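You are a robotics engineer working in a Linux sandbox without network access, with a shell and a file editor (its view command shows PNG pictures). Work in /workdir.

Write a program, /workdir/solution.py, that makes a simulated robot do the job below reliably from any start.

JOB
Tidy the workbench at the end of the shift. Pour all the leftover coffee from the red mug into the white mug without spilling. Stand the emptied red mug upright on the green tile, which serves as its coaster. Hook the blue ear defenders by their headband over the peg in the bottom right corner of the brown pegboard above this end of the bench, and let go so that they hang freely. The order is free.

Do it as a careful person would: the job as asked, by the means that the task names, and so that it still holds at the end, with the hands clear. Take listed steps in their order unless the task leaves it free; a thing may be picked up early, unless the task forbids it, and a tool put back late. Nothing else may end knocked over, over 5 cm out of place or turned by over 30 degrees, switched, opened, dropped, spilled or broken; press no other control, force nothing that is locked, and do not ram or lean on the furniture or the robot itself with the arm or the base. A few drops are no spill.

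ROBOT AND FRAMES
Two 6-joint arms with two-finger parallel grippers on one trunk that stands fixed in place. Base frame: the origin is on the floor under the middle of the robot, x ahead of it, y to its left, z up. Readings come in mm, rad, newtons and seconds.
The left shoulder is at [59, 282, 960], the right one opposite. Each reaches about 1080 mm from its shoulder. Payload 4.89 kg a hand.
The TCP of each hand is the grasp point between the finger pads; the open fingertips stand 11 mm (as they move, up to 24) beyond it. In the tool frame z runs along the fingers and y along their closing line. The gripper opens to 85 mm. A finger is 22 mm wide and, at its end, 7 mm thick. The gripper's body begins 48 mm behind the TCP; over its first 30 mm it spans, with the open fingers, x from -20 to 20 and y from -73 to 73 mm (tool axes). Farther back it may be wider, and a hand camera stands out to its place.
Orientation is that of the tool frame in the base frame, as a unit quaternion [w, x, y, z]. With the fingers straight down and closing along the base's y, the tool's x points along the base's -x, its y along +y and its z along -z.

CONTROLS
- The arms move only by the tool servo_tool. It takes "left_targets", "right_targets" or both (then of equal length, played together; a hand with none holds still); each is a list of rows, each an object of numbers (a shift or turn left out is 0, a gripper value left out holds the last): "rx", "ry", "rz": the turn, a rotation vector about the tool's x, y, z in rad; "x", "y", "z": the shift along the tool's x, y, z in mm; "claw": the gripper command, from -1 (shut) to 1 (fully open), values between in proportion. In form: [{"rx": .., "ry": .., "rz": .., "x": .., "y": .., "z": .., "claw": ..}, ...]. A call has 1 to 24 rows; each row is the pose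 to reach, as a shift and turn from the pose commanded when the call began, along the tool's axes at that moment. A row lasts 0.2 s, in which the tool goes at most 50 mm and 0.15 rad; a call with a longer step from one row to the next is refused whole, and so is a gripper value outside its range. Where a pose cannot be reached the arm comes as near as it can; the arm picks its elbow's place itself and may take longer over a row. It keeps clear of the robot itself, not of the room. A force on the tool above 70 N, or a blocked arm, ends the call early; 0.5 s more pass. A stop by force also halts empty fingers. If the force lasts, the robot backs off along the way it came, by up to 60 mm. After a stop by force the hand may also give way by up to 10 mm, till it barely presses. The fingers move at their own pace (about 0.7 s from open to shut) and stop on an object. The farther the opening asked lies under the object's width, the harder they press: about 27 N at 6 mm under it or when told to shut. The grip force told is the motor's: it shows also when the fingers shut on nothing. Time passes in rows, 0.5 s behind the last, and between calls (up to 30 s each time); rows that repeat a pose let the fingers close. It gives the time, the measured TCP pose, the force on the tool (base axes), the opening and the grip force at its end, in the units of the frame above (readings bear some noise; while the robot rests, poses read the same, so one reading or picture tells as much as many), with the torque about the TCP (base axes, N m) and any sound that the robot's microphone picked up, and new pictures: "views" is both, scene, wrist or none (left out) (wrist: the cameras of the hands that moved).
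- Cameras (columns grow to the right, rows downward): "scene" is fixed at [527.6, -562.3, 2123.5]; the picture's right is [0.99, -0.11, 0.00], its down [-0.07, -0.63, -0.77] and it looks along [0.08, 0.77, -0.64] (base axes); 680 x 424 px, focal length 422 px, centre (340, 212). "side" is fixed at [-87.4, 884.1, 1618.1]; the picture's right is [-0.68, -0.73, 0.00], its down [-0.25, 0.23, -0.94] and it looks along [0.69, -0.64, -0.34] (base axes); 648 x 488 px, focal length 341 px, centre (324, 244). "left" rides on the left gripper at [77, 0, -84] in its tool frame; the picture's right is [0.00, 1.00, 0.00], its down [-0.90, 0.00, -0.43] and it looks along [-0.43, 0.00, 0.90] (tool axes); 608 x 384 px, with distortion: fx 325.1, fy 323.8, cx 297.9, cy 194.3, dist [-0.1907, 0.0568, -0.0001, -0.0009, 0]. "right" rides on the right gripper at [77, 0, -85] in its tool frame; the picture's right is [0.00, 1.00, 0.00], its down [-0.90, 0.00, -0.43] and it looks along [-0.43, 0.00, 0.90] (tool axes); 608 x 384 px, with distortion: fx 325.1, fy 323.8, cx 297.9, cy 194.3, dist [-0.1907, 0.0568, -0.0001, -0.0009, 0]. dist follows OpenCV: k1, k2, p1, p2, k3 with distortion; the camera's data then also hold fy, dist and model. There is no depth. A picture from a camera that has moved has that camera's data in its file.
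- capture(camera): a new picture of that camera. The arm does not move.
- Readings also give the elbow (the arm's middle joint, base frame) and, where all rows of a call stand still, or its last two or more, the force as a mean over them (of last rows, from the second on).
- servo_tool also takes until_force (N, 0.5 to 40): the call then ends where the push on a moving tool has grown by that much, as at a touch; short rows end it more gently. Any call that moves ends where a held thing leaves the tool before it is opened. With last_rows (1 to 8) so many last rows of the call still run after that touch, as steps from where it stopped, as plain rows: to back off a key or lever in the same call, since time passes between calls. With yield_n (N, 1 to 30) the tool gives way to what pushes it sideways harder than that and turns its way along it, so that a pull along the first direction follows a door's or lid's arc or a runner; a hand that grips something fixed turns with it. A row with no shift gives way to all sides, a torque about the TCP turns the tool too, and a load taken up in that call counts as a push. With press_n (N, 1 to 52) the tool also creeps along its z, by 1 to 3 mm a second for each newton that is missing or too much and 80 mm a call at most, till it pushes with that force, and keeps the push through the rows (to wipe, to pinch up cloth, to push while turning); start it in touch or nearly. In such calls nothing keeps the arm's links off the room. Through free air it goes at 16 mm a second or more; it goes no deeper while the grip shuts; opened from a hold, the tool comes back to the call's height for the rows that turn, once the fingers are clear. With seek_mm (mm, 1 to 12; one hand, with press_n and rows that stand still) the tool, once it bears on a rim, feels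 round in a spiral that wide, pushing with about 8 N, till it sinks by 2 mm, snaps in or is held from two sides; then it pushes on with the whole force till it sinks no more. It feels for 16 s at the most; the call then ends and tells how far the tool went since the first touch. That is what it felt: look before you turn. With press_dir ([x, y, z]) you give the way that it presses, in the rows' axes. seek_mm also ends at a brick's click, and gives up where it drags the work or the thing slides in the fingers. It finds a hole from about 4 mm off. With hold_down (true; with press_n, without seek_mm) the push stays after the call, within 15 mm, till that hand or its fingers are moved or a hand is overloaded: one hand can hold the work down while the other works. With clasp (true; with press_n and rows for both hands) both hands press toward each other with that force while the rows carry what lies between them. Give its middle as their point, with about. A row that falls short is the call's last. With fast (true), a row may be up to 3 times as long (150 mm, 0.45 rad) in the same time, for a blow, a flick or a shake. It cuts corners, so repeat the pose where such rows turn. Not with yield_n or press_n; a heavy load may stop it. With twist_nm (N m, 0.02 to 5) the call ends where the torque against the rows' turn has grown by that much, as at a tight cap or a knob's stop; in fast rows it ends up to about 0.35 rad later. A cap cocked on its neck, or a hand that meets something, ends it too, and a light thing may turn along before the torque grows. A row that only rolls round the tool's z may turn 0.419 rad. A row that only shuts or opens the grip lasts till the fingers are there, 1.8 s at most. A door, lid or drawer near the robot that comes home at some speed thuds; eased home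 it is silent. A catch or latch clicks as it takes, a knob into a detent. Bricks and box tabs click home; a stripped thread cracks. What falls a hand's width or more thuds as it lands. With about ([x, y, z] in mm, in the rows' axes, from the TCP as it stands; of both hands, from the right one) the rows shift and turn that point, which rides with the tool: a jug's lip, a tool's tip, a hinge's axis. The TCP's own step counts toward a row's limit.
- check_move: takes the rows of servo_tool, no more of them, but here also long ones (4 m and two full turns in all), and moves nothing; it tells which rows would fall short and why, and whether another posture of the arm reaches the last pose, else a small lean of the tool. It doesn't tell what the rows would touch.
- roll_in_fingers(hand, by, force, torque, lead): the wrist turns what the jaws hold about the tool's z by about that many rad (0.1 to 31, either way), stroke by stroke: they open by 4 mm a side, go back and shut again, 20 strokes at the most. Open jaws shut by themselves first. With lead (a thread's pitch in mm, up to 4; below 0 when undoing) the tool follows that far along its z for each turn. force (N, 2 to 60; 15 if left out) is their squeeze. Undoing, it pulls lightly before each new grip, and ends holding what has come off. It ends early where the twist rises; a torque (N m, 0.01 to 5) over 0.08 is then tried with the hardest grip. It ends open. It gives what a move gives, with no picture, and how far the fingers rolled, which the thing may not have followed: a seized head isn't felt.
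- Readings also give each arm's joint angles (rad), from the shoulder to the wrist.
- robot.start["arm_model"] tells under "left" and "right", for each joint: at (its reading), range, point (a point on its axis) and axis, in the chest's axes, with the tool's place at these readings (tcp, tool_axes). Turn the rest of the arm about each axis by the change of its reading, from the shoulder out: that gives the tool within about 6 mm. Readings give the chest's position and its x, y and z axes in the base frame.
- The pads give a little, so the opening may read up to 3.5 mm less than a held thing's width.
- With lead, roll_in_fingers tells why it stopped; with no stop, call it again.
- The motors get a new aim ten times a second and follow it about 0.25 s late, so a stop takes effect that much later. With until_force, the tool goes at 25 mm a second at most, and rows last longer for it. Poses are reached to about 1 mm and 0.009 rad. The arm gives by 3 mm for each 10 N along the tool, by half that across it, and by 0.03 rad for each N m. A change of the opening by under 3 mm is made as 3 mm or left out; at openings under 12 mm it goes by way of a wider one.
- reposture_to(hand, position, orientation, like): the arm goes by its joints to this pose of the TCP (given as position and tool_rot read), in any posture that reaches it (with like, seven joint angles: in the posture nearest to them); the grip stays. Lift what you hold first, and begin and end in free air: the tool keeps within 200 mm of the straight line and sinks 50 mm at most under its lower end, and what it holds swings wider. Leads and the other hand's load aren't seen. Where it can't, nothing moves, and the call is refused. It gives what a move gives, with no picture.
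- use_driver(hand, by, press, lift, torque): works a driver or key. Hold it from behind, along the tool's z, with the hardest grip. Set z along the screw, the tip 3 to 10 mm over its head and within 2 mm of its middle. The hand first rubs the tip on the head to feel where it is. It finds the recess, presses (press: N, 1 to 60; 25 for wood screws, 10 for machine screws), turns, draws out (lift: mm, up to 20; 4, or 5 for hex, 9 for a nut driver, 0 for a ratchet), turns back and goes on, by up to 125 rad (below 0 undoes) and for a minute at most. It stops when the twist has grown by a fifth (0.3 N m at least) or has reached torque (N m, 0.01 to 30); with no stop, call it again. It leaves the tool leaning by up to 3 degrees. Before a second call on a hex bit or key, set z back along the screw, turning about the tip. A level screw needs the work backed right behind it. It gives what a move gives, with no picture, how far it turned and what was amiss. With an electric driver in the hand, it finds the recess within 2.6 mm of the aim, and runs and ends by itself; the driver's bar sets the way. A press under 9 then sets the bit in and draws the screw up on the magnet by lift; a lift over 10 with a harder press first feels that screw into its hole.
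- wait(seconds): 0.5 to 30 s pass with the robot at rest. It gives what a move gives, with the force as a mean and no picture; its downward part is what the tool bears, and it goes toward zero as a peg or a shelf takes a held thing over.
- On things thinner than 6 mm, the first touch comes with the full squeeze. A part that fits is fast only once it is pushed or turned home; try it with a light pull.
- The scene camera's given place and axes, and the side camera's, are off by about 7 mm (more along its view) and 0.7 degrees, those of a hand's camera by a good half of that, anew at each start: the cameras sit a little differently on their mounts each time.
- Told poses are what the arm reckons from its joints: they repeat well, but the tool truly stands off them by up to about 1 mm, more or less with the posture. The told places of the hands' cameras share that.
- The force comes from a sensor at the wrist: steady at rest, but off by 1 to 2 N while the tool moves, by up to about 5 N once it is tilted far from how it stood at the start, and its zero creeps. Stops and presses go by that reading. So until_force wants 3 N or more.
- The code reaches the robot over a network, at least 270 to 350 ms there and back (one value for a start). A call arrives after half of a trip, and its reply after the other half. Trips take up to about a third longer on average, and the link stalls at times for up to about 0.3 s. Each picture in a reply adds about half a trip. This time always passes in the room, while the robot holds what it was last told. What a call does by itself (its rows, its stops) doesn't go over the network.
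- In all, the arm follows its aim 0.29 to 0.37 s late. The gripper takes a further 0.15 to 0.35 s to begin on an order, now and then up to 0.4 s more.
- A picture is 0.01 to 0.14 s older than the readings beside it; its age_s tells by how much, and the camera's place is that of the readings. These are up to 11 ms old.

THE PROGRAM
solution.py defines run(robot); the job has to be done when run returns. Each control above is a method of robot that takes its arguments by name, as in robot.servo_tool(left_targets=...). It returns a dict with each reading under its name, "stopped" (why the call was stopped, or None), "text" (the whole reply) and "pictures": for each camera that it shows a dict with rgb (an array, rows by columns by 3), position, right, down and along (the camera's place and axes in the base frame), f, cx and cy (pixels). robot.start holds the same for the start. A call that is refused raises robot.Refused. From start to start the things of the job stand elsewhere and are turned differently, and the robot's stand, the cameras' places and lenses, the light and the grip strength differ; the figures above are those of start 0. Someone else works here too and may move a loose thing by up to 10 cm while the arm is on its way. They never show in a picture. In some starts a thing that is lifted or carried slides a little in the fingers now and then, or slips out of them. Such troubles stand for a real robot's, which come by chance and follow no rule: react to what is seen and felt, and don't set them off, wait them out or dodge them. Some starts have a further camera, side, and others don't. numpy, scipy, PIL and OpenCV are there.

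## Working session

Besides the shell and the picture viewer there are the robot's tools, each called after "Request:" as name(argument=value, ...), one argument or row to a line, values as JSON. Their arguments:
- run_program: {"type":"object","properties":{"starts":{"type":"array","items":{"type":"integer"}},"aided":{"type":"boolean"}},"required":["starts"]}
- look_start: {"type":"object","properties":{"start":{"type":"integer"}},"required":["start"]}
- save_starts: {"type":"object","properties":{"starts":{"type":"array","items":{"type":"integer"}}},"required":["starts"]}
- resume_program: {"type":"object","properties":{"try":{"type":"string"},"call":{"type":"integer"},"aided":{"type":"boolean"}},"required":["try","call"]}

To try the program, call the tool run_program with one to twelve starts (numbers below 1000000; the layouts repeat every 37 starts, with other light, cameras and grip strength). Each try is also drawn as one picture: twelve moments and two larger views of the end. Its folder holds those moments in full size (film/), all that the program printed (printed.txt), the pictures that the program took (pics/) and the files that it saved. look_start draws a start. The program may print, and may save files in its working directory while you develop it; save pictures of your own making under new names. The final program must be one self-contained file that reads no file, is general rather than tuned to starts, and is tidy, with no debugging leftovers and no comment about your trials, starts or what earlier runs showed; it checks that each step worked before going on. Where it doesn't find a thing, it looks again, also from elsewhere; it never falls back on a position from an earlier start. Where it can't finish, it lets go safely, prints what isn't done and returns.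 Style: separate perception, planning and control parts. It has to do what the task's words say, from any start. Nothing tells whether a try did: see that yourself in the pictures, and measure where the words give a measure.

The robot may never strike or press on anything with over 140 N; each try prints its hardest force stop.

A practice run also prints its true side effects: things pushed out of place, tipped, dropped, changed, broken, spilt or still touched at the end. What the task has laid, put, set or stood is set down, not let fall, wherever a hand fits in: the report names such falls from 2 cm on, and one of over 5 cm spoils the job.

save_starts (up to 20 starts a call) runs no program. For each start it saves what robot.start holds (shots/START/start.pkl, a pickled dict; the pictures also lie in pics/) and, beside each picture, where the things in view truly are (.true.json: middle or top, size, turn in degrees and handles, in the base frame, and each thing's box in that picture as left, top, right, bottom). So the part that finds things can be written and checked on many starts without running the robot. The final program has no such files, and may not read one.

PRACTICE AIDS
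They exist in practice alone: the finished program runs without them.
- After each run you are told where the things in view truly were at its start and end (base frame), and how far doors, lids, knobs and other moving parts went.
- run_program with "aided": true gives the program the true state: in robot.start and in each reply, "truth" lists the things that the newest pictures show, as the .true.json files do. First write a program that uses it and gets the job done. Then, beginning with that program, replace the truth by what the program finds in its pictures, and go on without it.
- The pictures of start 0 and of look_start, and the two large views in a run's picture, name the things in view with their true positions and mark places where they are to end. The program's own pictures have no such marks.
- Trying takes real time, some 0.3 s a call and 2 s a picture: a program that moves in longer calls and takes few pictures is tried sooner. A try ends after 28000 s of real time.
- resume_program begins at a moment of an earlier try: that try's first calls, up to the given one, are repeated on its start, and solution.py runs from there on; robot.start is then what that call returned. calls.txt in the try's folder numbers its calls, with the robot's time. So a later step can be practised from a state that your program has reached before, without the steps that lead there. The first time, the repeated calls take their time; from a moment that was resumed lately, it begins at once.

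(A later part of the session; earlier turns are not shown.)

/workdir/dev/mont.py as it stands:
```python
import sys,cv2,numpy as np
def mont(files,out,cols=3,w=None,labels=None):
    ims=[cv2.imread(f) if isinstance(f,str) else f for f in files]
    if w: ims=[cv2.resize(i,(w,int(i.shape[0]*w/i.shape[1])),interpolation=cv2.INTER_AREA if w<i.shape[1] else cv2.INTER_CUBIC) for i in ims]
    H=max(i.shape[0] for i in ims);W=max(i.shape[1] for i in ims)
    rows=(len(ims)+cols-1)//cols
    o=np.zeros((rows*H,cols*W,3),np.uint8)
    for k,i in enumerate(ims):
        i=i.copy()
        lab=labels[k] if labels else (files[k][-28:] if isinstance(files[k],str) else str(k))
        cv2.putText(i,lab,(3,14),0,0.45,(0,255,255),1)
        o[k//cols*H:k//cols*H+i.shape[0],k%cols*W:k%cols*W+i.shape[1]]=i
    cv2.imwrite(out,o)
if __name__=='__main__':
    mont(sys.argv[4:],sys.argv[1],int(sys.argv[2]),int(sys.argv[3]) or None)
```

```bash
cd /workdir; cat dev/e2.py; cat dev/e3.py; cat dev/tab.py; python3 dev/tab.py
```

```text
def run(robot):
    a=Arm(robot,'left');b=Arm(robot,'right')
    th={t['name']:t for t in robot.start['truth']}
    e=th['ear defenders'];yaw=np.radians(e['yaw']);al=np.radians(9.5);g=np.radians(20)
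    ex=np.array([np.cos(yaw),np.sin(yaw),0]);h=np.array([-np.sin(yaw),np.cos(yaw),0])
    ey=h*np.cos(al)-UP*np.sin(al);E=T_(np.stack([ex,ey,np.cross(ex,ey)],1),np.array(e['centre'])-46*h)
    z=np.array([0,np.sin(g),-np.cos(g)]);x=np.array([0,-np.cos(g),-np.sin(g)])
    G=T_(np.stack([x,np.cross(z,x),z],1),[-35,0,22])
    up=lambda T,d:T_(T[:3,:3],T[:3,3]+np.array(d,float))
    back=lambda T,d:T@T_(np.eye(3),[0,0,-d])
    def ed():
        for t in a.last.get('truth',[]):
            if t['name']=='ear defenders':print('   ',t)
    a.grip(0.41,1)
    a.joint(back(E@G,90));a.show('pre');a.snap()
    a.line(E@G,v=10,until_force=6);a.show('down');a.snap()
    a.grip(-1,1);a.show('shut');a.snap()
    a.line(up(a.T,[0,0,40]),v=10);a.st=robot.wait(seconds=1);a.show('lift');a.snap();ed()
    a.line(up(a.T,[0,0,200]),v=30)
    def H(tilt,x,z):
        t=np.radians(tilt);ey=np.array([np.sin(t),0,np.cos(t)]);ez=np.array([-np.cos(t),0,np.sin(t)])
        return T_(np.stack([np.cross(ey,ez),ey,ez],1),np.array([x,382,z])-137*ey)@G
    a.joint(H(15,900,1640));a.st=robot.wait(seconds=1);a.show('front');a.snap();a.snap('side');ed()
    b.st=a.st
    b.line(up(b.T,[0,0,150]))
    T=look(np.array([720,0,1500.]),[980,382,1560],UP);print(b.kin.ik(T))
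    b.joint(T);b.show('R');b.snap();a.st=b.st
    a.line(H(15,985,1640),v=20);
    for x in (990,995,1000,1004,1008,1012,1016):
        a.play([H(15,x,1640)]*4);a.show(f'x{x}')
    b.snap();a.snap('side');ed()
    a.play([H(15,1006,1640)]*2)
    a.line(H(15,1006,1590),v=3,until_force=4,ease=False);a.show('seat')
    a.st=robot.wait(seconds=1);a.show('seat');b.snap();a.snap('side');ed()
    a.grip(0.45,1);a.show('open');b.snap()
    a.line(back(a.T,100),v=15);a.show('back');b.snap();a.snap()
    a.st=robot.wait(seconds=3);a.snap('side');ed()
def run(robot):
    a=Arm(robot,'left');b=Arm(robot,'right')
    mugs=[dict(centre=[601,136],yaw=-105),dict(centre=[758,300],yaw=0)];tile=dict(centre=[881,111])
    def foot(m):
        y=np.radians(m['yaw']);return np.array([m['centre'][0]-19*np.cos(y),m['centre'][1]-19*np.sin(y),860])
    up=lambda T,d:T_(T[:3,:3],T[:3,3]+np.array(d,float))
    back=lambda T,d:T@T_(np.eye(3),[0,0,-d])
    Rz=lambda d:rotv(UP*np.radians(d))
    def tru():
        for t in a.last.get('truth',[]):
            if t['name']=='mug':print('   ',t)
    p=np.radians(30);z=np.array([np.cos(p),0,-np.sin(p)]);x=np.array([np.sin(p),0,np.cos(p)])
    G=T_(np.stack([x,np.cross(z,x),z],1),np.array([0,0,58])-3*z)
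    M=T_(Rz(-55),foot(mugs[0]));W=foot(mugs[1])
    T=look(np.array([400,-10,1070.]),[740,300,960],UP);print(b.kin.ik(T))
    b.line(up(b.T,[-130,0,0]));b.joint(T);b.snap();a.st=b.st
    a.grip(1,1);a.line(up(a.T,[-250,0,-50]));a.joint(up(back(M@G,80),[0,0,120]));a.line(back(M@G,80));a.show('pre');a.snap()
    a.line(M@G,v=10,until_force=5);a.show('in');a.snap()
    a.grip(-1,1);a.show('shut');a.snap()
    a.line(up(a.T,[0,0,30]),v=5);a.st=robot.wait(seconds=1);a.show('lift');a.snap();tru()
    a.line(up(a.T,[0,0,100]),v=15)
    hd=-90;d=Rz(hd)[:,0]
    def P(t):
        r=np.radians(t);R=Rz(hd)@rotv([0,r,0]);h=min(130,max(20,31/max(np.tan(r),1e-3)+10)) if t<89 else 20
        return T_(R,W-8*d+UP*(95+h)-R@[39,0,95])@G
    a.line(P(0),v=20,w=0.06);a.show('over');a.snap();b.snap()
    a.play([P(t) for t in np.linspace(0,50,25)[1:]]);a.show('50');a.snap();b.snap()
    for t0 in (50,62,74,86,98):
        a.play([P(t) for t in np.linspace(t0,t0+12,11)[1:]]);a.show(str(t0+12));a.snap();b.snap();tru()
    a.st=robot.wait(seconds=2);a.show('held');a.snap();b.snap()
    a.play([P(t) for t in np.linspace(110,0,37)[1:]]);a.st=robot.wait(seconds=1);a.show('back');a.snap();b.snap();tru()
    D=T_(Rz(-75),[tile['centre'][0],tile['centre'][1],868])@G
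    a.line(up(D,[0,0,130]),v=25,w=0.08);a.snap()
    a.line(up(D,[0,0,15]),v=20)
    a.line(up(D,[0,0,-8]),v=2,until_force=4,ease=False);a.show('down')
    a.grip(1,1);a.line(back(a.T,90),v=15);a.snap();a.line(up(a.T,[0,0,120]))
    a.joint(look(np.array([740,290,1150.]),[758,300,900],np.array([0,1,0])));a.snap();tru()
import json,pickle,glob,os,sys
for i in sorted(int(x) for x in os.listdir('shots')):
    s=pickle.load(open(f'shots/{i}/start.pkl','rb'))
    t=json.load(open(f'shots/{i}/pics/000_scene.true.json'))['things']
    o=[]
    for x in t:
        if x['name'] in('dust mask','safety goggles'): continue
        c=x.get('centre',x.get('top'))
        o.append(f"{x['name'][:4]}{[int(v) for v in c]}y{x['yaw']:.0f}s{[int(v) for v in x['size']]}")
    print(i,[k for k in s['pictures']][3:],' '.join(o).replace(', ',','))
for i in sorted(int(x) for x in os.listdir('shots')):
    s=pickle.load(open(f'shots/{i}/start.pkl','rb'))
    print(i,s['left_position'],s['chest position'],s['pictures']['scene']['position'],s['pictures']['scene']['along'],s['pictures']['scene']['f'],s['pictures']['left']['f'],s['pictures']['left']['rgb'].shape)
0 ['side'] mug[601,136,907]y-105s[116,78,95] mug[758,300,907]y0s[116,78,95] subw[881,111,864]y106s[150,75,8] ear [412,444,901]y164s[126,191,82] bott[995,382,1602]y-90s[6,25]
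1 ['side'] mug[522,50,907]y-155s[116,78,95] mug[690,313,907]y-95s[116,78,95] subw[790,84,864]y66s[150,75,8] ear [473,410,901]y175s[126,191,82] bott[995,332,1602]y-90s[6,25]
2 ['side'] mug[420,118,907]y100s[116,78,95] mug[504,343,907]y68s[116,78,95] subw[724,146,864]y106s[150,75,8] ear [426,535,901]y51s[126,191,82] bott[995,382,1602]y-90s[6,25]
3 ['side'] mug[617,102,907]y117s[116,78,95] mug[798,252,907]y-78s[116,78,95] subw[878,98,864]y-22s[150,75,8] ear [584,261,901]y-99s[126,191,82] bott[995,332,1602]y-90s[6,25]
4 ['side'] mug[565,131,907]y-60s[116,78,95] mug[634,283,907]y143s[116,78,95] subw[879,74,864]y-2s[150,75,8] ear [428,356,901]y81s[126,191,82] bott[995,332,1602]y-90s[6,25]
5 ['side'] mug[360,-184,907]y120s[116,78,95] mug[560,-358,907]y-63s[116,78,95] subw[480,-439,864]y-45s[150,75,8] ear [545,-37,901]y-8s[126,191,82] bott[938,-469,1602]y-135s[6,25] edge[699,-432,871]y-135s[140,140,22]
6 ['side'] mug[590,250,907]y167s[116,78,95] mug[753,319,907]y-81s[116,78,95] subw[939,166,864]y-99s[150,75,8] ear [410,481,901]y46s[126,191,82] bott[995,432,1602]y-90s[6,25]
7 ['side'] mug[373,181,907]y68s[116,78,95] mug[503,193,907]y85s[116,78,95] subw[669,97,864]y-148s[150,75,8] ear [408,495,901]y2s[126,191,82] bott[995,332,1602]y-90s[6,25]
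8 ['side'] mug[431,-217,907]y-13s[116,78,95] mug[659,-241,907]y-33s[116,78,95] subw[554,-396,864]y-54s[150,75,8] ear [598,2,901]y-148s[126,191,82] bott[973,-433,1602]y-135s[6,25] edge[754,-378,871]y-135s[140,140,22]
9 ['side'] mug[376,222,907]y-178s[116,78,95] mug[707,268,907]y-5s[116,78,95] subw[762,127,864]y148s[150,75,8] ear [553,328,901]y-8s[126,191,82] bott[995,382,1602]y-90s[6,25]
10 ['side'] mug[588,139,907]y81s[116,78,95] mug[718,327,907]y5s[116,78,95] subw[772,88,864]y87s[150,75,8] ear [419,360,901]y154s[126,191,82] bott[995,332,1602]y-90s[6,25]
11 ['side'] mug[537,120,907]y-9s[116,78,95] mug[717,326,907]y-20s[116,78,95] subw[933,45,864]y169s[150,75,8] ear [424,332,901]y155s[126,191,82] bott[995,332,1602]y-90s[6,25]
12 ['side'] mug[419,159,907]y39s[116,78,95] mug[592,237,907]y5s[116,78,95] subw[721,110,864]y28s[150,75,8] ear [449,425,901]y-9s[126,191,82] bott[995,382,1602]y-90s[6,25]
13 ['side'] mug[471,51,907]y-113s[116,78,95] mug[769,270,907]y-91s[116,78,95] subw[766,42,864]y-5s[150,75,8] ear [551,249,901]y-68s[126,191,82] bott[995,332,1602]y-90s[6,25]
14 ['side'] mug[541,138,907]y66s[116,78,95] mug[660,337,907]y129s[116,78,95] subw[769,122,864]y-159s[150,75,8] ear [455,381,901]y176s[126,191,82] bott[995,382,1602]y-90s[6,25]
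15 ['side'] mug[420,54,907]y-131s[116,78,95] mug[602,309,907]y55s[116,78,95] subw[566,71,864]y65s[150,75,8] ear [407,290,900]y90s[126,191,82] bott[995,332,1602]y-90s[6,25] edge[758,250,871]y-90s[140,140,22]
16 ['side'] mug[487,74,907]y-156s[116,78,95] mug[771,285,907]y-119s[116,78,95] subw[795,88,864]y-154s[150,75,8] ear [478,274,901]y-109s[126,191,82] bott[995,332,1602]y-90s[6,25]
17 ['side'] mug[610,136,907]y-164s[116,78,95] mug[745,343,907]y128s[116,78,95] subw[926,112,864]y151s[150,75,8] ear [569,340,901]y90s[126,191,82] bott[995,382,1602]y-90s[6,25]
18 ['side'] mug[433,58,907]y-150s[116,78,95] mug[706,304,907]y73s[116,78,95] subw[914,69,864]y146s[150,75,8] ear [414,288,901]y46s[126,191,82] bott[995,332,1602]y-90s[6,25]
19 ['side'] mug[371,-272,907]y-145s[116,78,95] mug[757,-273,907]y137s[116,78,95] subw[496,-367,864]y-64s[150,75,8] ear [582,-67,901]y-7s[126,191,82] bott[973,-504,1602]y-135s[6,25]
20 ['side'] mug[410,107,907]y177s[116,78,95] mug[839,64,907]y-65s[116,78,95] subw[678,45,864]y5s[150,75,8] ear [571,270,901]y-113s[126,191,82] bott[995,332,1602]y-90s[6,25]
21 ['side'] mug[394,45,907]y24s[116,78,95] mug[383,252,907]y81s[116,78,95] subw[684,95,864]y6s[150,75,8] ear [445,466,901]y-158s[126,191,82] bott[995,332,1602]y-90s[6,25] edge[761,250,871]y-90s[140,140,22]
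22 ['side'] mug[370,82,907]y75s[116,78,95] mug[704,232,907]y-104s[116,78,95] subw[773,85,864]y28s[150,75,8] ear [421,440,901]y-83s[126,191,82] bott[995,332,1602]y-90s[6,25]
23 ['side'] mug[379,108,907]y-109s[116,78,95] mug[715,220,907]y-137s[116,78,95] subw[752,64,864]y39s[150,75,8] ear [514,315,901]y92s[126,191,82] bott[995,332,1602]y-90s[6,25]
24 ['side'] mug[489,170,907]y-143s[116,78,95] mug[579,337,907]y-18s[116,78,95] subw[845,101,864]y148s[150,75,8] ear [426,542,901]y92s[126,191,82] bott[995,382,1602]y-90s[6,25]
25 ['side'] mug[674,155,907]y-174s[116,78,95] mug[679,303,907]y77s[116,78,95] subw[896,65,864]y63s[150,75,8] ear [468,251,901]y94s[126,191,82] bott[995,332,1602]y-90s[6,25]
26 ['side'] mug[481,126,907]y87s[116,78,95] mug[745,265,907]y-97s[116,78,95] subw[829,71,864]y-35s[150,75,8] ear [562,291,901]y-104s[126,191,82] bott[995,332,1602]y-90s[6,25]
27 ['side'] mug[548,84,907]y-68s[116,78,95] mug[684,228,907]y-12s[116,78,95] subw[763,78,864]y83s[150,75,8] ear [535,272,901]y178s[126,191,82] bott[995,332,1602]y-90s[6,25]
28 ['side'] mug[422,146,907]y-163s[116,78,95] mug[605,316,907]y-152s[116,78,95] subw[735,62,864]y-13s[150,75,8] ear [410,356,901]y-167s[126,191,82] bott[995,332,1602]y-90s[6,25] edge[758,250,871]y-90s[140,140,22]
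29 ['side'] mug[385,-199,907]y-96s[116,78,95] mug[637,-212,907]y-111s[116,78,95] subw[474,-337,864]y-115s[150,75,8] ear [563,-24,901]y164s[126,191,82] bott[938,-469,1602]y-135s[6,25] edge[713,-359,871]y-135s[140,140,22]
30 ['side'] mug[396,101,907]y94s[116,78,95] mug[580,320,907]y158s[116,78,95] subw[589,123,864]y79s[150,75,8] ear [384,283,901]y-7s[126,191,82] bott[995,332,1602]y-90s[6,25] edge[753,250,871]y-90s[140,140,22]
31 ['side'] mug[514,68,907]y33s[116,78,95] mug[597,246,907]y4s[116,78,95] subw[680,73,864]y100s[150,75,8] ear [421,336,901]y29s[126,191,82] bott[995,332,1602]y-90s[6,25]
32 ['side'] mug[407,59,907]y-122s[116,78,95] mug[627,254,907]y-130s[116,78,95] subw[617,75,864]y5s[150,75,8] ear [462,302,901]y-1s[126,191,82] bott[995,332,1602]y-90s[6,25]
33 ['side'] mug[550,202,907]y4s[116,78,95] mug[754,263,907]y96s[116,78,95] subw[842,112,864]y-167s[150,75,8] ear [413,409,901]y-167s[126,191,82] bott[995,382,1602]y-90s[6,25]
34 ['side'] mug[397,119,907]y87s[116,78,95] mug[701,147,907]y-164s[116,78,95] subw[930,108,864]y-33s[150,75,8] ear [428,393,901]y112s[126,191,82] bott[995,382,1602]y-90s[6,25]
35 ['side'] mug[488,104,907]y-132s[116,78,95] mug[750,312,907]y113s[116,78,95] subw[709,137,864]y-76s[150,75,8] ear [403,258,901]y-87s[126,191,82] bott[995,382,1602]y-90s[6,25]
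36 ['side'] mug[437,177,907]y-92s[116,78,95] mug[677,261,907]y-174s[116,78,95] subw[786,96,864]y-17s[150,75,8] ear [425,409,901]y-63s[126,191,82] bott[995,332,1602]y-90s[6,25]
0 [512.7, 281.9, 1229.4] [-0.1, 0.1, 960.0] [ 527.6 -562.3 2123.5] [ 0.0844  0.7653 -0.6381] 422.4 325.1 (384, 608, 3)
1 [512.8, 282.1, 1229.5] [0.1, -0.2, 959.9] [ 750.1 -555.5 2109.5] [-0.0907  0.7434 -0.6627] 413.7 325.1 (384, 608, 3)
2 [512.8, 282.0, 1229.7] [0.0, 0.1, 959.9] [ 377.3 1327.9 2116.2] [ 0.1949 -0.7669 -0.6115] 434.9 325.1 (384, 608, 3)
3 [512.8, 281.9, 1229.8] [0.2, -0.2, 960.1] [ 878.7  767.7 2053.5] [-0.1585 -0.6482 -0.7448] 474.5 325.1 (384, 608, 3)
4 [512.8, 282.0, 1229.3] [0.1, 0.1, 960.0] [ 545.4 -531.4 2189.4] [ 0.0861  0.7097 -0.6992] 432.6 325.1 (384, 608, 3)
5 [512.2, 282.2, 1229.4] [0.2, -0.1, 959.8] [1264.1  350.3 1830. ] [-0.6767 -0.5795 -0.4542] 355.4 325.1 (384, 608, 3)
6 [512.5, 282.3, 1229.5] [-0.1, 0.1, 960.1] [ 725.9  945.3 2036.6] [-0.0343 -0.6703 -0.7413] 387.2 325.1 (384, 608, 3)
7 [512.3, 282.0, 1229.8] [-0.1, -0.1, 960.1] [ 704.4  996.3 1937.4] [-0.0512 -0.774  -0.6311] 320.5 325.1 (384, 608, 3)
8 [512.5, 282.2, 1229.5] [-0.1, -0.1, 960.0] [ 976.8  932.3 1998.8] [-0.2304 -0.85   -0.4738] 471.1 325.1 (384, 608, 3)
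9 [513.2, 281.5, 1229.8] [-0.0, 0.1, 959.9] [ 564.8 -655.  2145.1] [ 0.0193  0.7876 -0.6159] 461.5 325.1 (384, 608, 3)
10 [513.2, 282.4, 1229.6] [-0.1, 0.1, 960.1] [ 852.4  855.6 2012.4] [-0.1839 -0.6926 -0.6975] 408.1 325.1 (384, 608, 3)
11 [512.8, 282.1, 1229.3] [0.2, 0.1, 959.8] [ 309.9 1092.1 2279.6] [ 0.2631 -0.6564 -0.707 ] 522.2 325.1 (384, 608, 3)
12 [512.8, 282.1, 1229.4] [-0.0, 0.0, 960.1] [ 365.   969.  1935.5] [ 0.2882 -0.742  -0.6053] 326.1 325.1 (384, 608, 3)
13 [513.0, 282.0, 1229.9] [0.1, -0.0, 960.0] [ 695.9  968.4 1840.2] [ 0.0221 -0.8749 -0.4837] 346.3 325.1 (384, 608, 3)
14 [512.7, 281.9, 1229.8] [0.2, -0.0, 960.0] [ 927.7 -452.  2188.1] [-0.2271  0.655  -0.7207] 448.8 325.1 (384, 608, 3)
15 [512.0, 282.0, 1229.5] [-0.2, 0.2, 960.1] [ 703.3 -659.8 2130.8] [-0.0847  0.7585 -0.6461] 423.3 325.1 (384, 608, 3)
16 [512.6, 282.1, 1229.8] [-0.1, -0.1, 959.8] [ 855.5 -529.5 2205.6] [-0.1658  0.6423 -0.7483] 400.5 325.1 (384, 608, 3)
17 [512.9, 281.5, 1230.4] [-0.0, -0.0, 960.2] [ 685.5  742.8 2137.4] [ 0.153  -0.5233 -0.8383] 524.3 325.1 (384, 608, 3)
18 [512.7, 282.0, 1229.7] [0.0, -0.0, 960.1] [ 818.5  919.2 1921.2] [-0.09   -0.8058 -0.5854] 367.9 325.1 (384, 608, 3)
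19 [513.0, 281.9, 1230.3] [0.1, 0.1, 959.9] [1326.    47.8 2033.9] [-0.6891 -0.3072 -0.6563] 446.1 325.1 (384, 608, 3)
20 [513.0, 281.6, 1229.8] [0.0, 0.1, 960.0] [ 869.7 -542.2 2195.9] [-0.1948  0.6494 -0.7351] 409.2 325.1 (384, 608, 3)
21 [512.6, 282.0, 1229.3] [0.1, 0.1, 960.0] [ 317.7  979.5 1907.1] [ 0.2866 -0.7576 -0.5864] 306.9 325.1 (384, 608, 3)
22 [512.5, 281.6, 1229.5] [-0.0, -0.1, 959.9] [ 319.8 -455.  2190.8] [ 0.2301  0.6532 -0.7214] 380.5 325.1 (384, 608, 3)
23 [513.0, 281.5, 1229.0] [0.0, 0.2, 960.0] [ 262.3  948.4 1845.8] [ 0.4451 -0.7544 -0.4825] 339.4 325.1 (384, 608, 3)
24 [512.4, 281.9, 1229.9] [0.2, -0.0, 960.0] [ 841.9  982.7 1985.6] [-0.1721 -0.7207 -0.6716] 363.9 325.1 (384, 608, 3)
25 [512.8, 282.2, 1230.0] [-0.1, -0.0, 960.0] [ 611.8  851.5 2014.5] [ 0.1793 -0.7181 -0.6725] 409.5 325.1 (384, 608, 3)
26 [512.7, 282.0, 1229.5] [0.2, -0.0, 960.1] [ 911.3 1025.3 2307.9] [-0.1072 -0.6481 -0.7539] 582.5 325.1 (384, 608, 3)
27 [512.6, 281.7, 1229.4] [-0.0, -0.3, 960.1] [-1.7000e+00  1.4073e+03  2.3017e+03] [ 0.4006 -0.7243 -0.5612] 582.5 325.1 (384, 608, 3)
28 [512.7, 282.2, 1229.5] [-0.2, -0.1, 960.2] [ 338.8 1147.1 2230.9] [ 0.2266 -0.6986 -0.6786] 500.2 325.1 (384, 608, 3)
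29 [512.8, 282.0, 1229.8] [-0.1, 0.1, 960.0] [ 961.4  461.1 2002.3] [-0.3327 -0.7006 -0.6313] 348.0 325.1 (384, 608, 3)
30 [512.8, 282.2, 1229.3] [0.0, 0.1, 960.1] [ -21.5 1084.7 2121.1] [ 0.4594 -0.679  -0.5726] 476.5 325.1 (384, 608, 3)
31 [512.7, 282.1, 1229.6] [0.1, 0.1, 960.0] [ 870.3 -553.4 2129.7] [-0.1898  0.6893 -0.6991] 383.7 325.1 (384, 608, 3)
32 [512.7, 281.9, 1229.0] [0.2, -0.1, 960.1] [ 779.5 -667.4 2098.1] [-0.1541  0.7733 -0.615 ] 437.9 325.1 (384, 608, 3)
33 [513.0, 281.9, 1229.7] [-0.1, 0.1, 960.1] [ 887.1  856.5 2043.4] [-0.2327 -0.6509 -0.7226] 436.5 325.1 (384, 608, 3)
34 [512.7, 282.3, 1230.1] [-0.1, -0.0, 960.0] [ 814.6 -550.8 2169.4] [-0.1679  0.6723 -0.7209] 378.7 325.1 (384, 608, 3)
35 [513.0, 282.7, 1229.3] [0.1, 0.1, 960.0] [ 495.2 -582.5 2239.5] [ 0.0733  0.7164 -0.6939] 449.2 325.1 (384, 608, 3)
36 [512.9, 282.0, 1229.5] [-0.1, -0.0, 960.1] [ 639.2  896.7 2033.7] [ 0.0217 -0.6944 -0.7193] 372.0 325.1 (384, 608, 3)
```

```bash
cd /workdir; ls runs/004_start0/pics | grep png | tr '\n' ' '; python3 dev/mont.py /tmp/m1.png 2 0 start0/pics/000_scene.png start0/pics/000_side.png shots/0/pics/000_left.png shots/0/pics/000_right.png; ls shots/0 shots/0/pics; cat shots/0/pics/000_scene.true.json | head -c 2500; cat dev/e1.py
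```

```text
000_left.png 000_right.png 000_scene.png 000_side.png 002_left.png 005_left.png 007_left.png 010_left.png 013_left.png 017_left.png 020_left.png 022_left.png 025_left.png 027_left.png 030_left.png 032_left.png 035_left.png 037_left.png 040_left.png 042_left.png shots/0:
pics
start.pkl

shots/0/pics:
000_left.json
000_left.png
000_left.true.json
000_right.json
000_right.png
000_right.true.json
000_scene.json
000_scene.png
000_scene.true.json
000_side.json
000_side.png
000_side.true.json
{"time_s": 0.0, "things": [{"name": "mug", "centre": [601.0, 136.0, 907.0], "size": [116.0, 78.0, 95.0], "yaw": -105.0, "tilt": 0, "foot_top_z": [860.0, 955.0], "handles": [[587.0, 84.0, 915.0]], "box": [328, 344, 354, 386]}, {"name": "mug", "centre": [758.0, 300.0, 907.0], "size": [116.0, 78.0, 95.0], "yaw": 0.0, "tilt": 0, "foot_top_z": [860.0, 955.0], "handles": [[812.0, 300.0, 915.0]], "box": [363, 303, 397, 338]}, {"name": "subway tile", "centre": [881.0, 111.0, 864.0], "size": [150.0, 75.0, 8.0], "yaw": 106.0, "tilt": 0, "foot_top_z": [860.0, 868.0], "box": [406, 350, 441, 378]}, {"name": "ear defenders", "centre": [412.0, 444.0, 901.0], "size": [126.0, 191.0, 82.0], "yaw": 164.0, "tilt": 0, "foot_top_z": [860.0, 942.0], "handles": [[388.0, 358.0, 877.0]], "box": [260, 275, 299, 325]}, {"name": "bottom right south pegboard hook", "top": [995.0, 382.0, 1602.0], "size": [6.0, 25.0], "yaw": -90.0}, {"name": "dust mask", "centre": [691.0, -413.0, 1228.0], "size": [122.0, 116.0, 63.0], "yaw": -94.0, "tilt": 0, "foot_top_z": [1196.0, 1259.0]}, {"name": "safety goggles", "centre": [884.0, -447.0, 1233.0], "size": [164.0, 159.0, 76.0], "yaw": -84.0, "tilt": 1, "foot_top_z": [1195.0, 1272.0]}, {"name": "dust mask", "centre": [737.0, -189.0, 862.0], "size": [122.0, 116.0, 63.0], "yaw":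 -80.0, "tilt": 0, "foot_top_z": [831.0, 894.0]}]}def run(robot):
    a=Arm(robot,'left');P=[]
    print(a.kin.fk(a.q).round(3),a.T.round(3),a.kin.ik(a.T))
    def go(eye,at,down):
        T=look(np.array(eye,float),at,np.array(down,float))
        if a.joint(T) is False: return
        a.show(); print(' fk err',(a.kin.fk(a.q)-a.T)[:3,3].round(1),'tgt err',(T-a.T)[:3,3].round(1))
        p=a.snap();P.append((p,a.T))
    X=[1,0,0]
    go([560,250,1340],[680,250,860],X)
    print(a.st['text'],a.last.keys(),a.last['text'],a.last.get('truth'))
    go([400,440,1120],[412,444,860],X)
    go([330,440,1080],[412,444,880],X)
    go([540,440,1100],[412,444,880],X)
    go([430,580,1100],[412,444,880],[0,-1,0])
    go([400,300,1100],[412,444,880],[0,1,0])
    go([600,150,1150],[601,136,900],X)
    go([500,230,1080],[601,136,900],[1,-1,0])
    go([740,290,1150],[758,300,900],X)
    go([450,250,1300],[750,-100,1000],X)
    go([450,300,1350],[1050,350,1200],UP)
    go([500,380,1450],[1050,380,1500],UP)
    go([800,380,1440],[1030,382,1540],UP)
    go([800,230,1400],[1030,382,1540],UP)
    go([800,560,1400],[1030,382,1540],UP)
    go([720,380,1560],[1030,382,1600],UP)
    pickle.dump(P,open('views.pkl','wb'))
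```

View /tmp/m1.png

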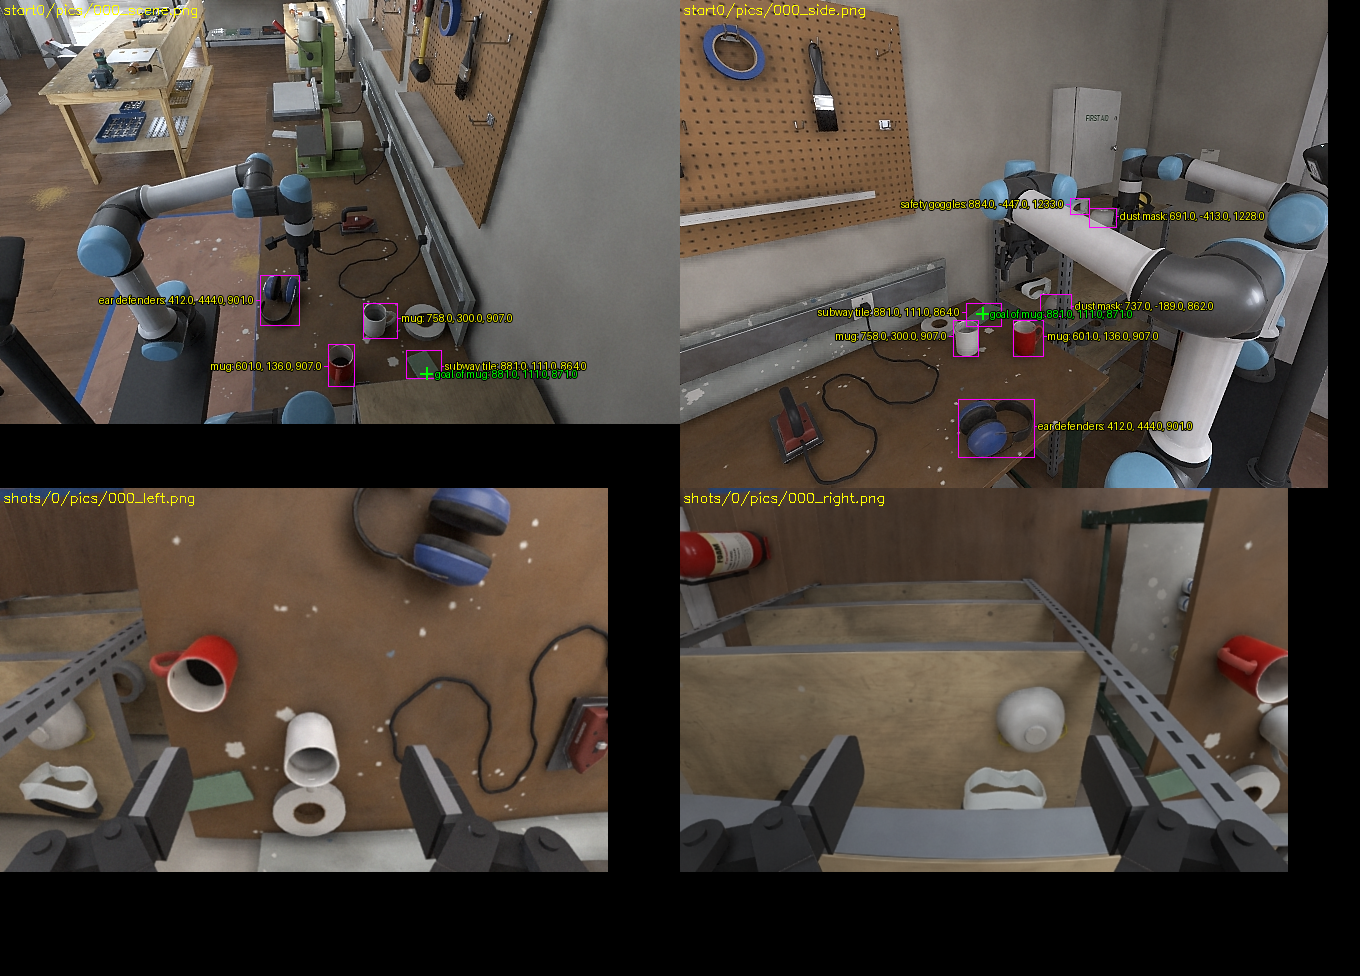

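```bash
cd /workdir; P=runs/004_start0/pics; python3 dev/mont.py /tmp/m1.png 3 0 $P/002_left.png $P/005_left.png $P/007_left.png $P/010_left.png $P/013_left.png $P/017_left.png $P/020_left.png $P/022_left.png $P/025_left.png; python3 dev/mont.py /tmp/m2.png 3 0 $P/027_left.png $P/030_left.png $P/032_left.png $P/035_left.png $P/037_left.png $P/040_left.png $P/042_left.png runs/005_start0/pics/049_left.png; ls runs/005_start0/pics runs/006_start0/pics runs/007_start0/pics | grep png | tr '\n' ' '
```

```text
000_left.png 000_right.png 000_scene.png 000_side.png 004_left.png 007_left.png 009_left.png 013_left.png 020_left.png 021_side.png 024_right.png 035_right.png 036_side.png 042_right.png 043_side.png 045_right.png 048_right.png 049_left.png 051_side.png 055_right.png 063_left.png 066_left.png 068_left.png 072_left.png 076_left.png 077_right.png 080_left.png 081_right.png 083_left.png 084_right.png 087_left.png 088_right.png 090_left.png 091_right.png 094_left.png 095_right.png 097_left.png 098_right.png 101_left.png 102_right.png 107_left.png 108_right.png 110_left.png 116_left.png 120_left.png 000_left.png 000_right.png 000_scene.png 000_side.png 006_left.png 009_left.png 011_left.png 017_left.png 020_left.png 025_left.png 030_left.png 037_left.png 039_left.png 042_left.png 047_left.png 050_left.png 055_left.png 060_left.png 066_left.png 069_left.png 071_left.png 076_left.png 079_left.png 084_left.png 089_left.png 
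```

View /tmp/m1.png

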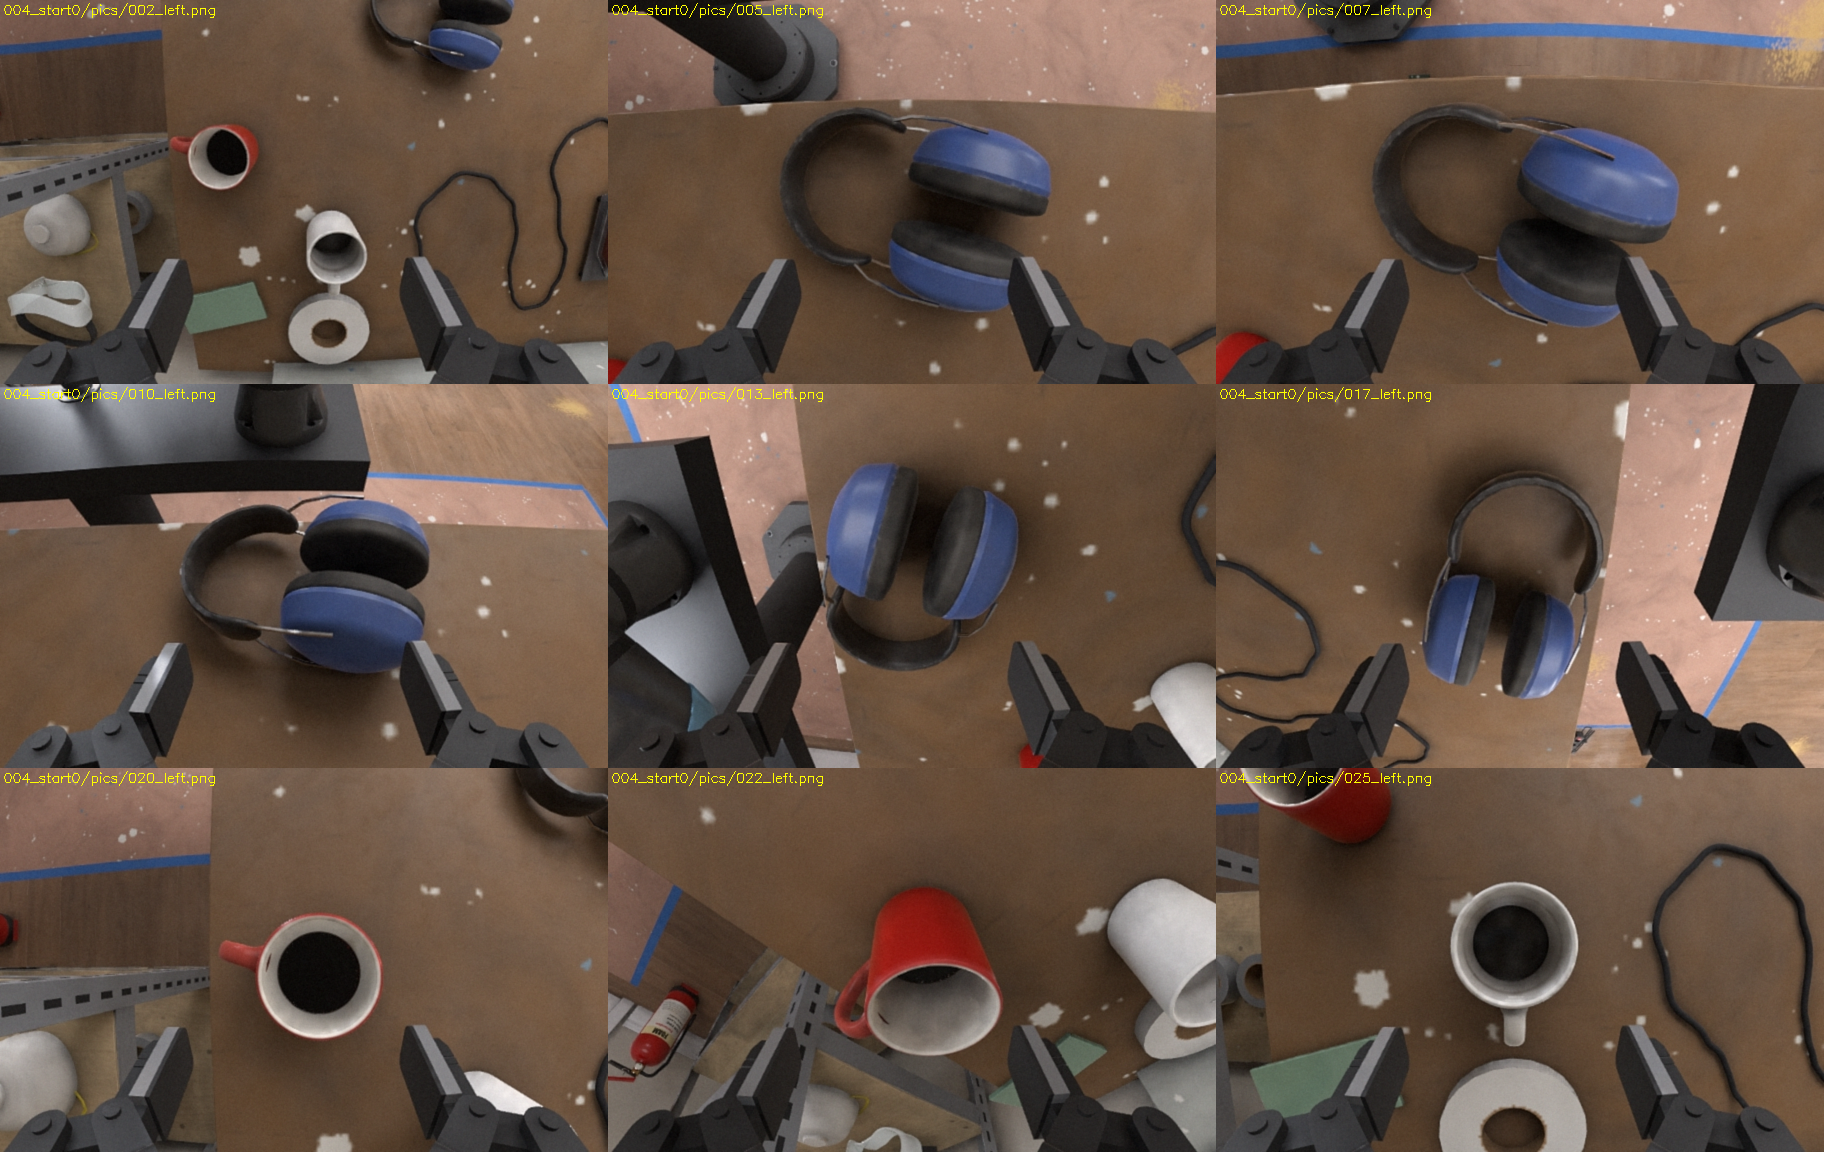

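View /tmp/m2.png

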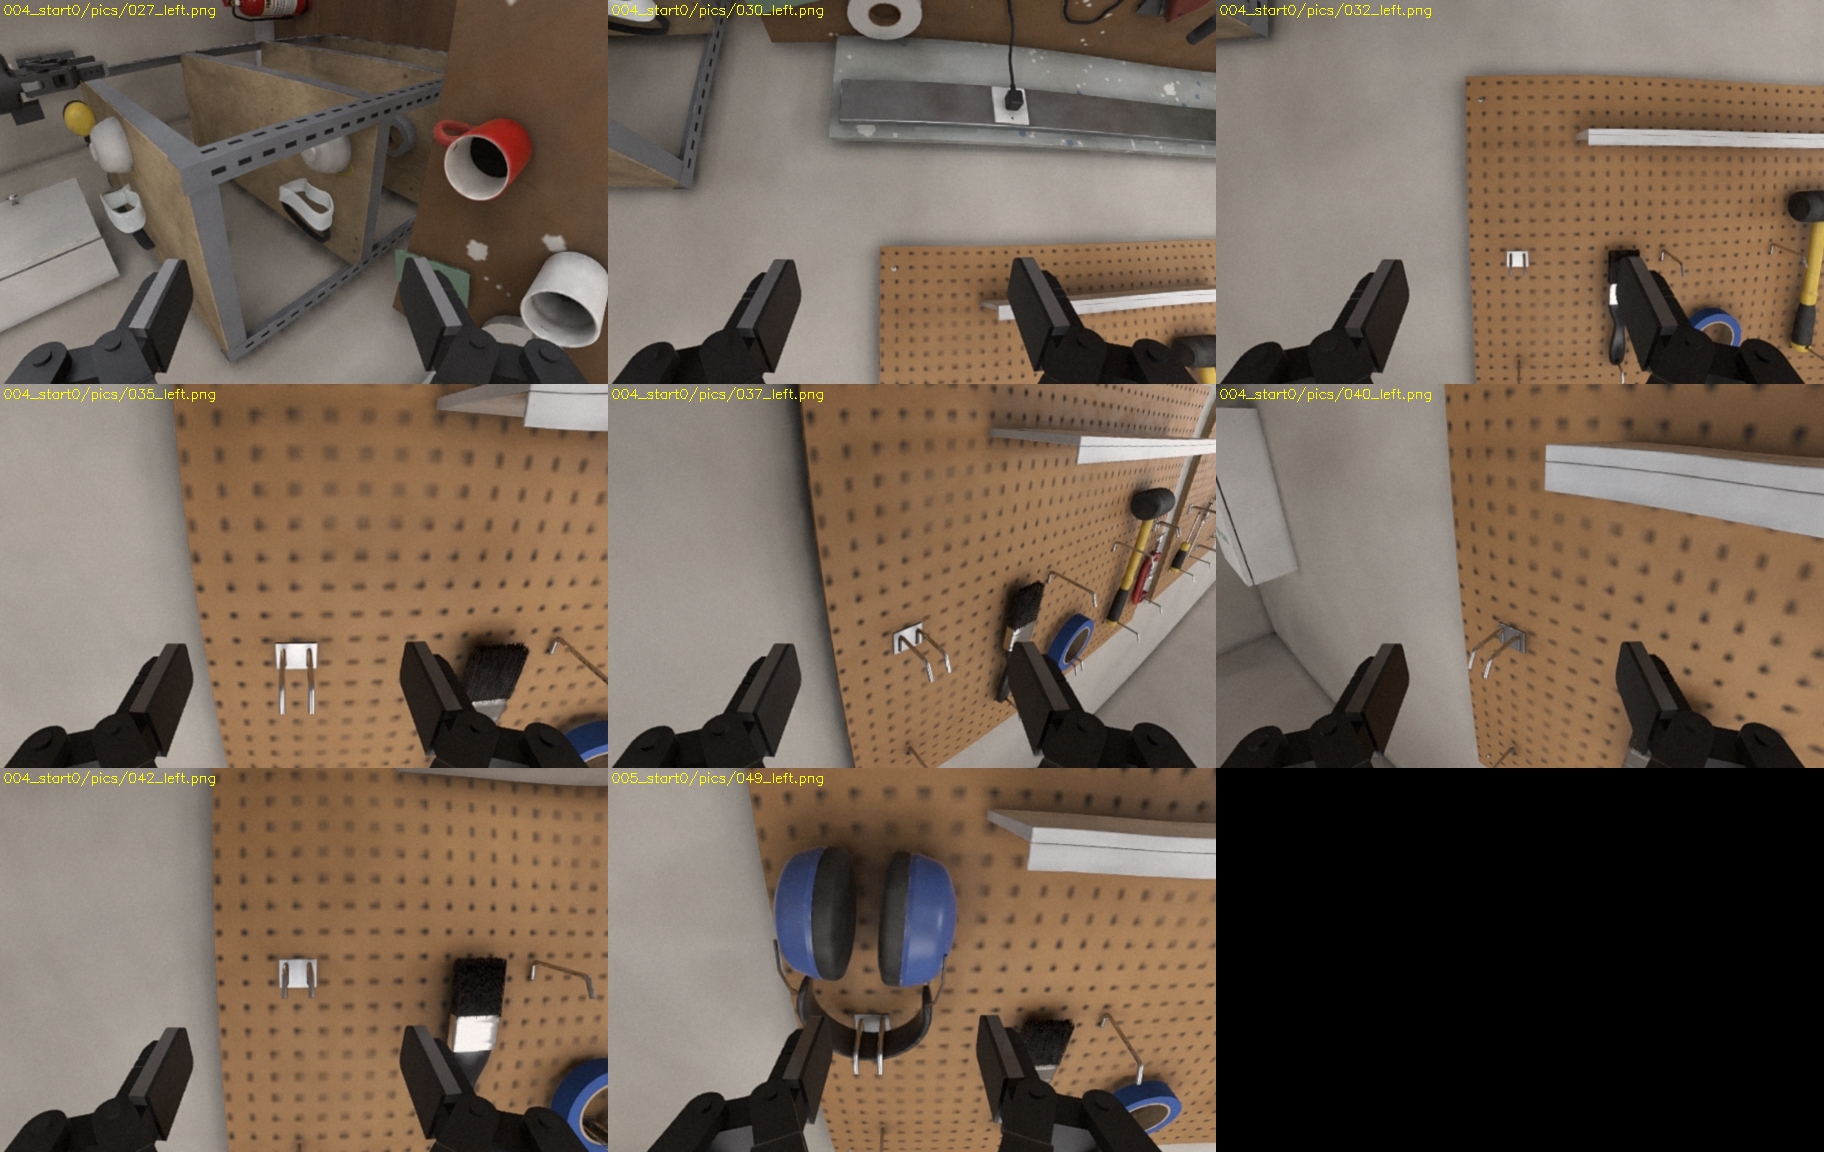

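```bash
cd /workdir; P=runs/005_start0/pics; Q=runs/006_start0/pics; python3 dev/mont.py /tmp/m1.png 3 0 $P/004_left.png $P/007_left.png $P/009_left.png $P/013_left.png $P/020_left.png $P/035_right.png $P/042_right.png $P/048_right.png runs/007_start0/pics/017_left.png; python3 dev/mont.py /tmp/m2.png 3 0 $Q/063_left.png $Q/066_left.png $Q/072_left.png $Q/076_left.png $Q/080_left.png $Q/087_left.png $Q/101_left.png $Q/107_left.png $Q/110_left.png $Q/116_left.png $Q/120_left.png $Q/091_right.png
```

```text
(no output)
```

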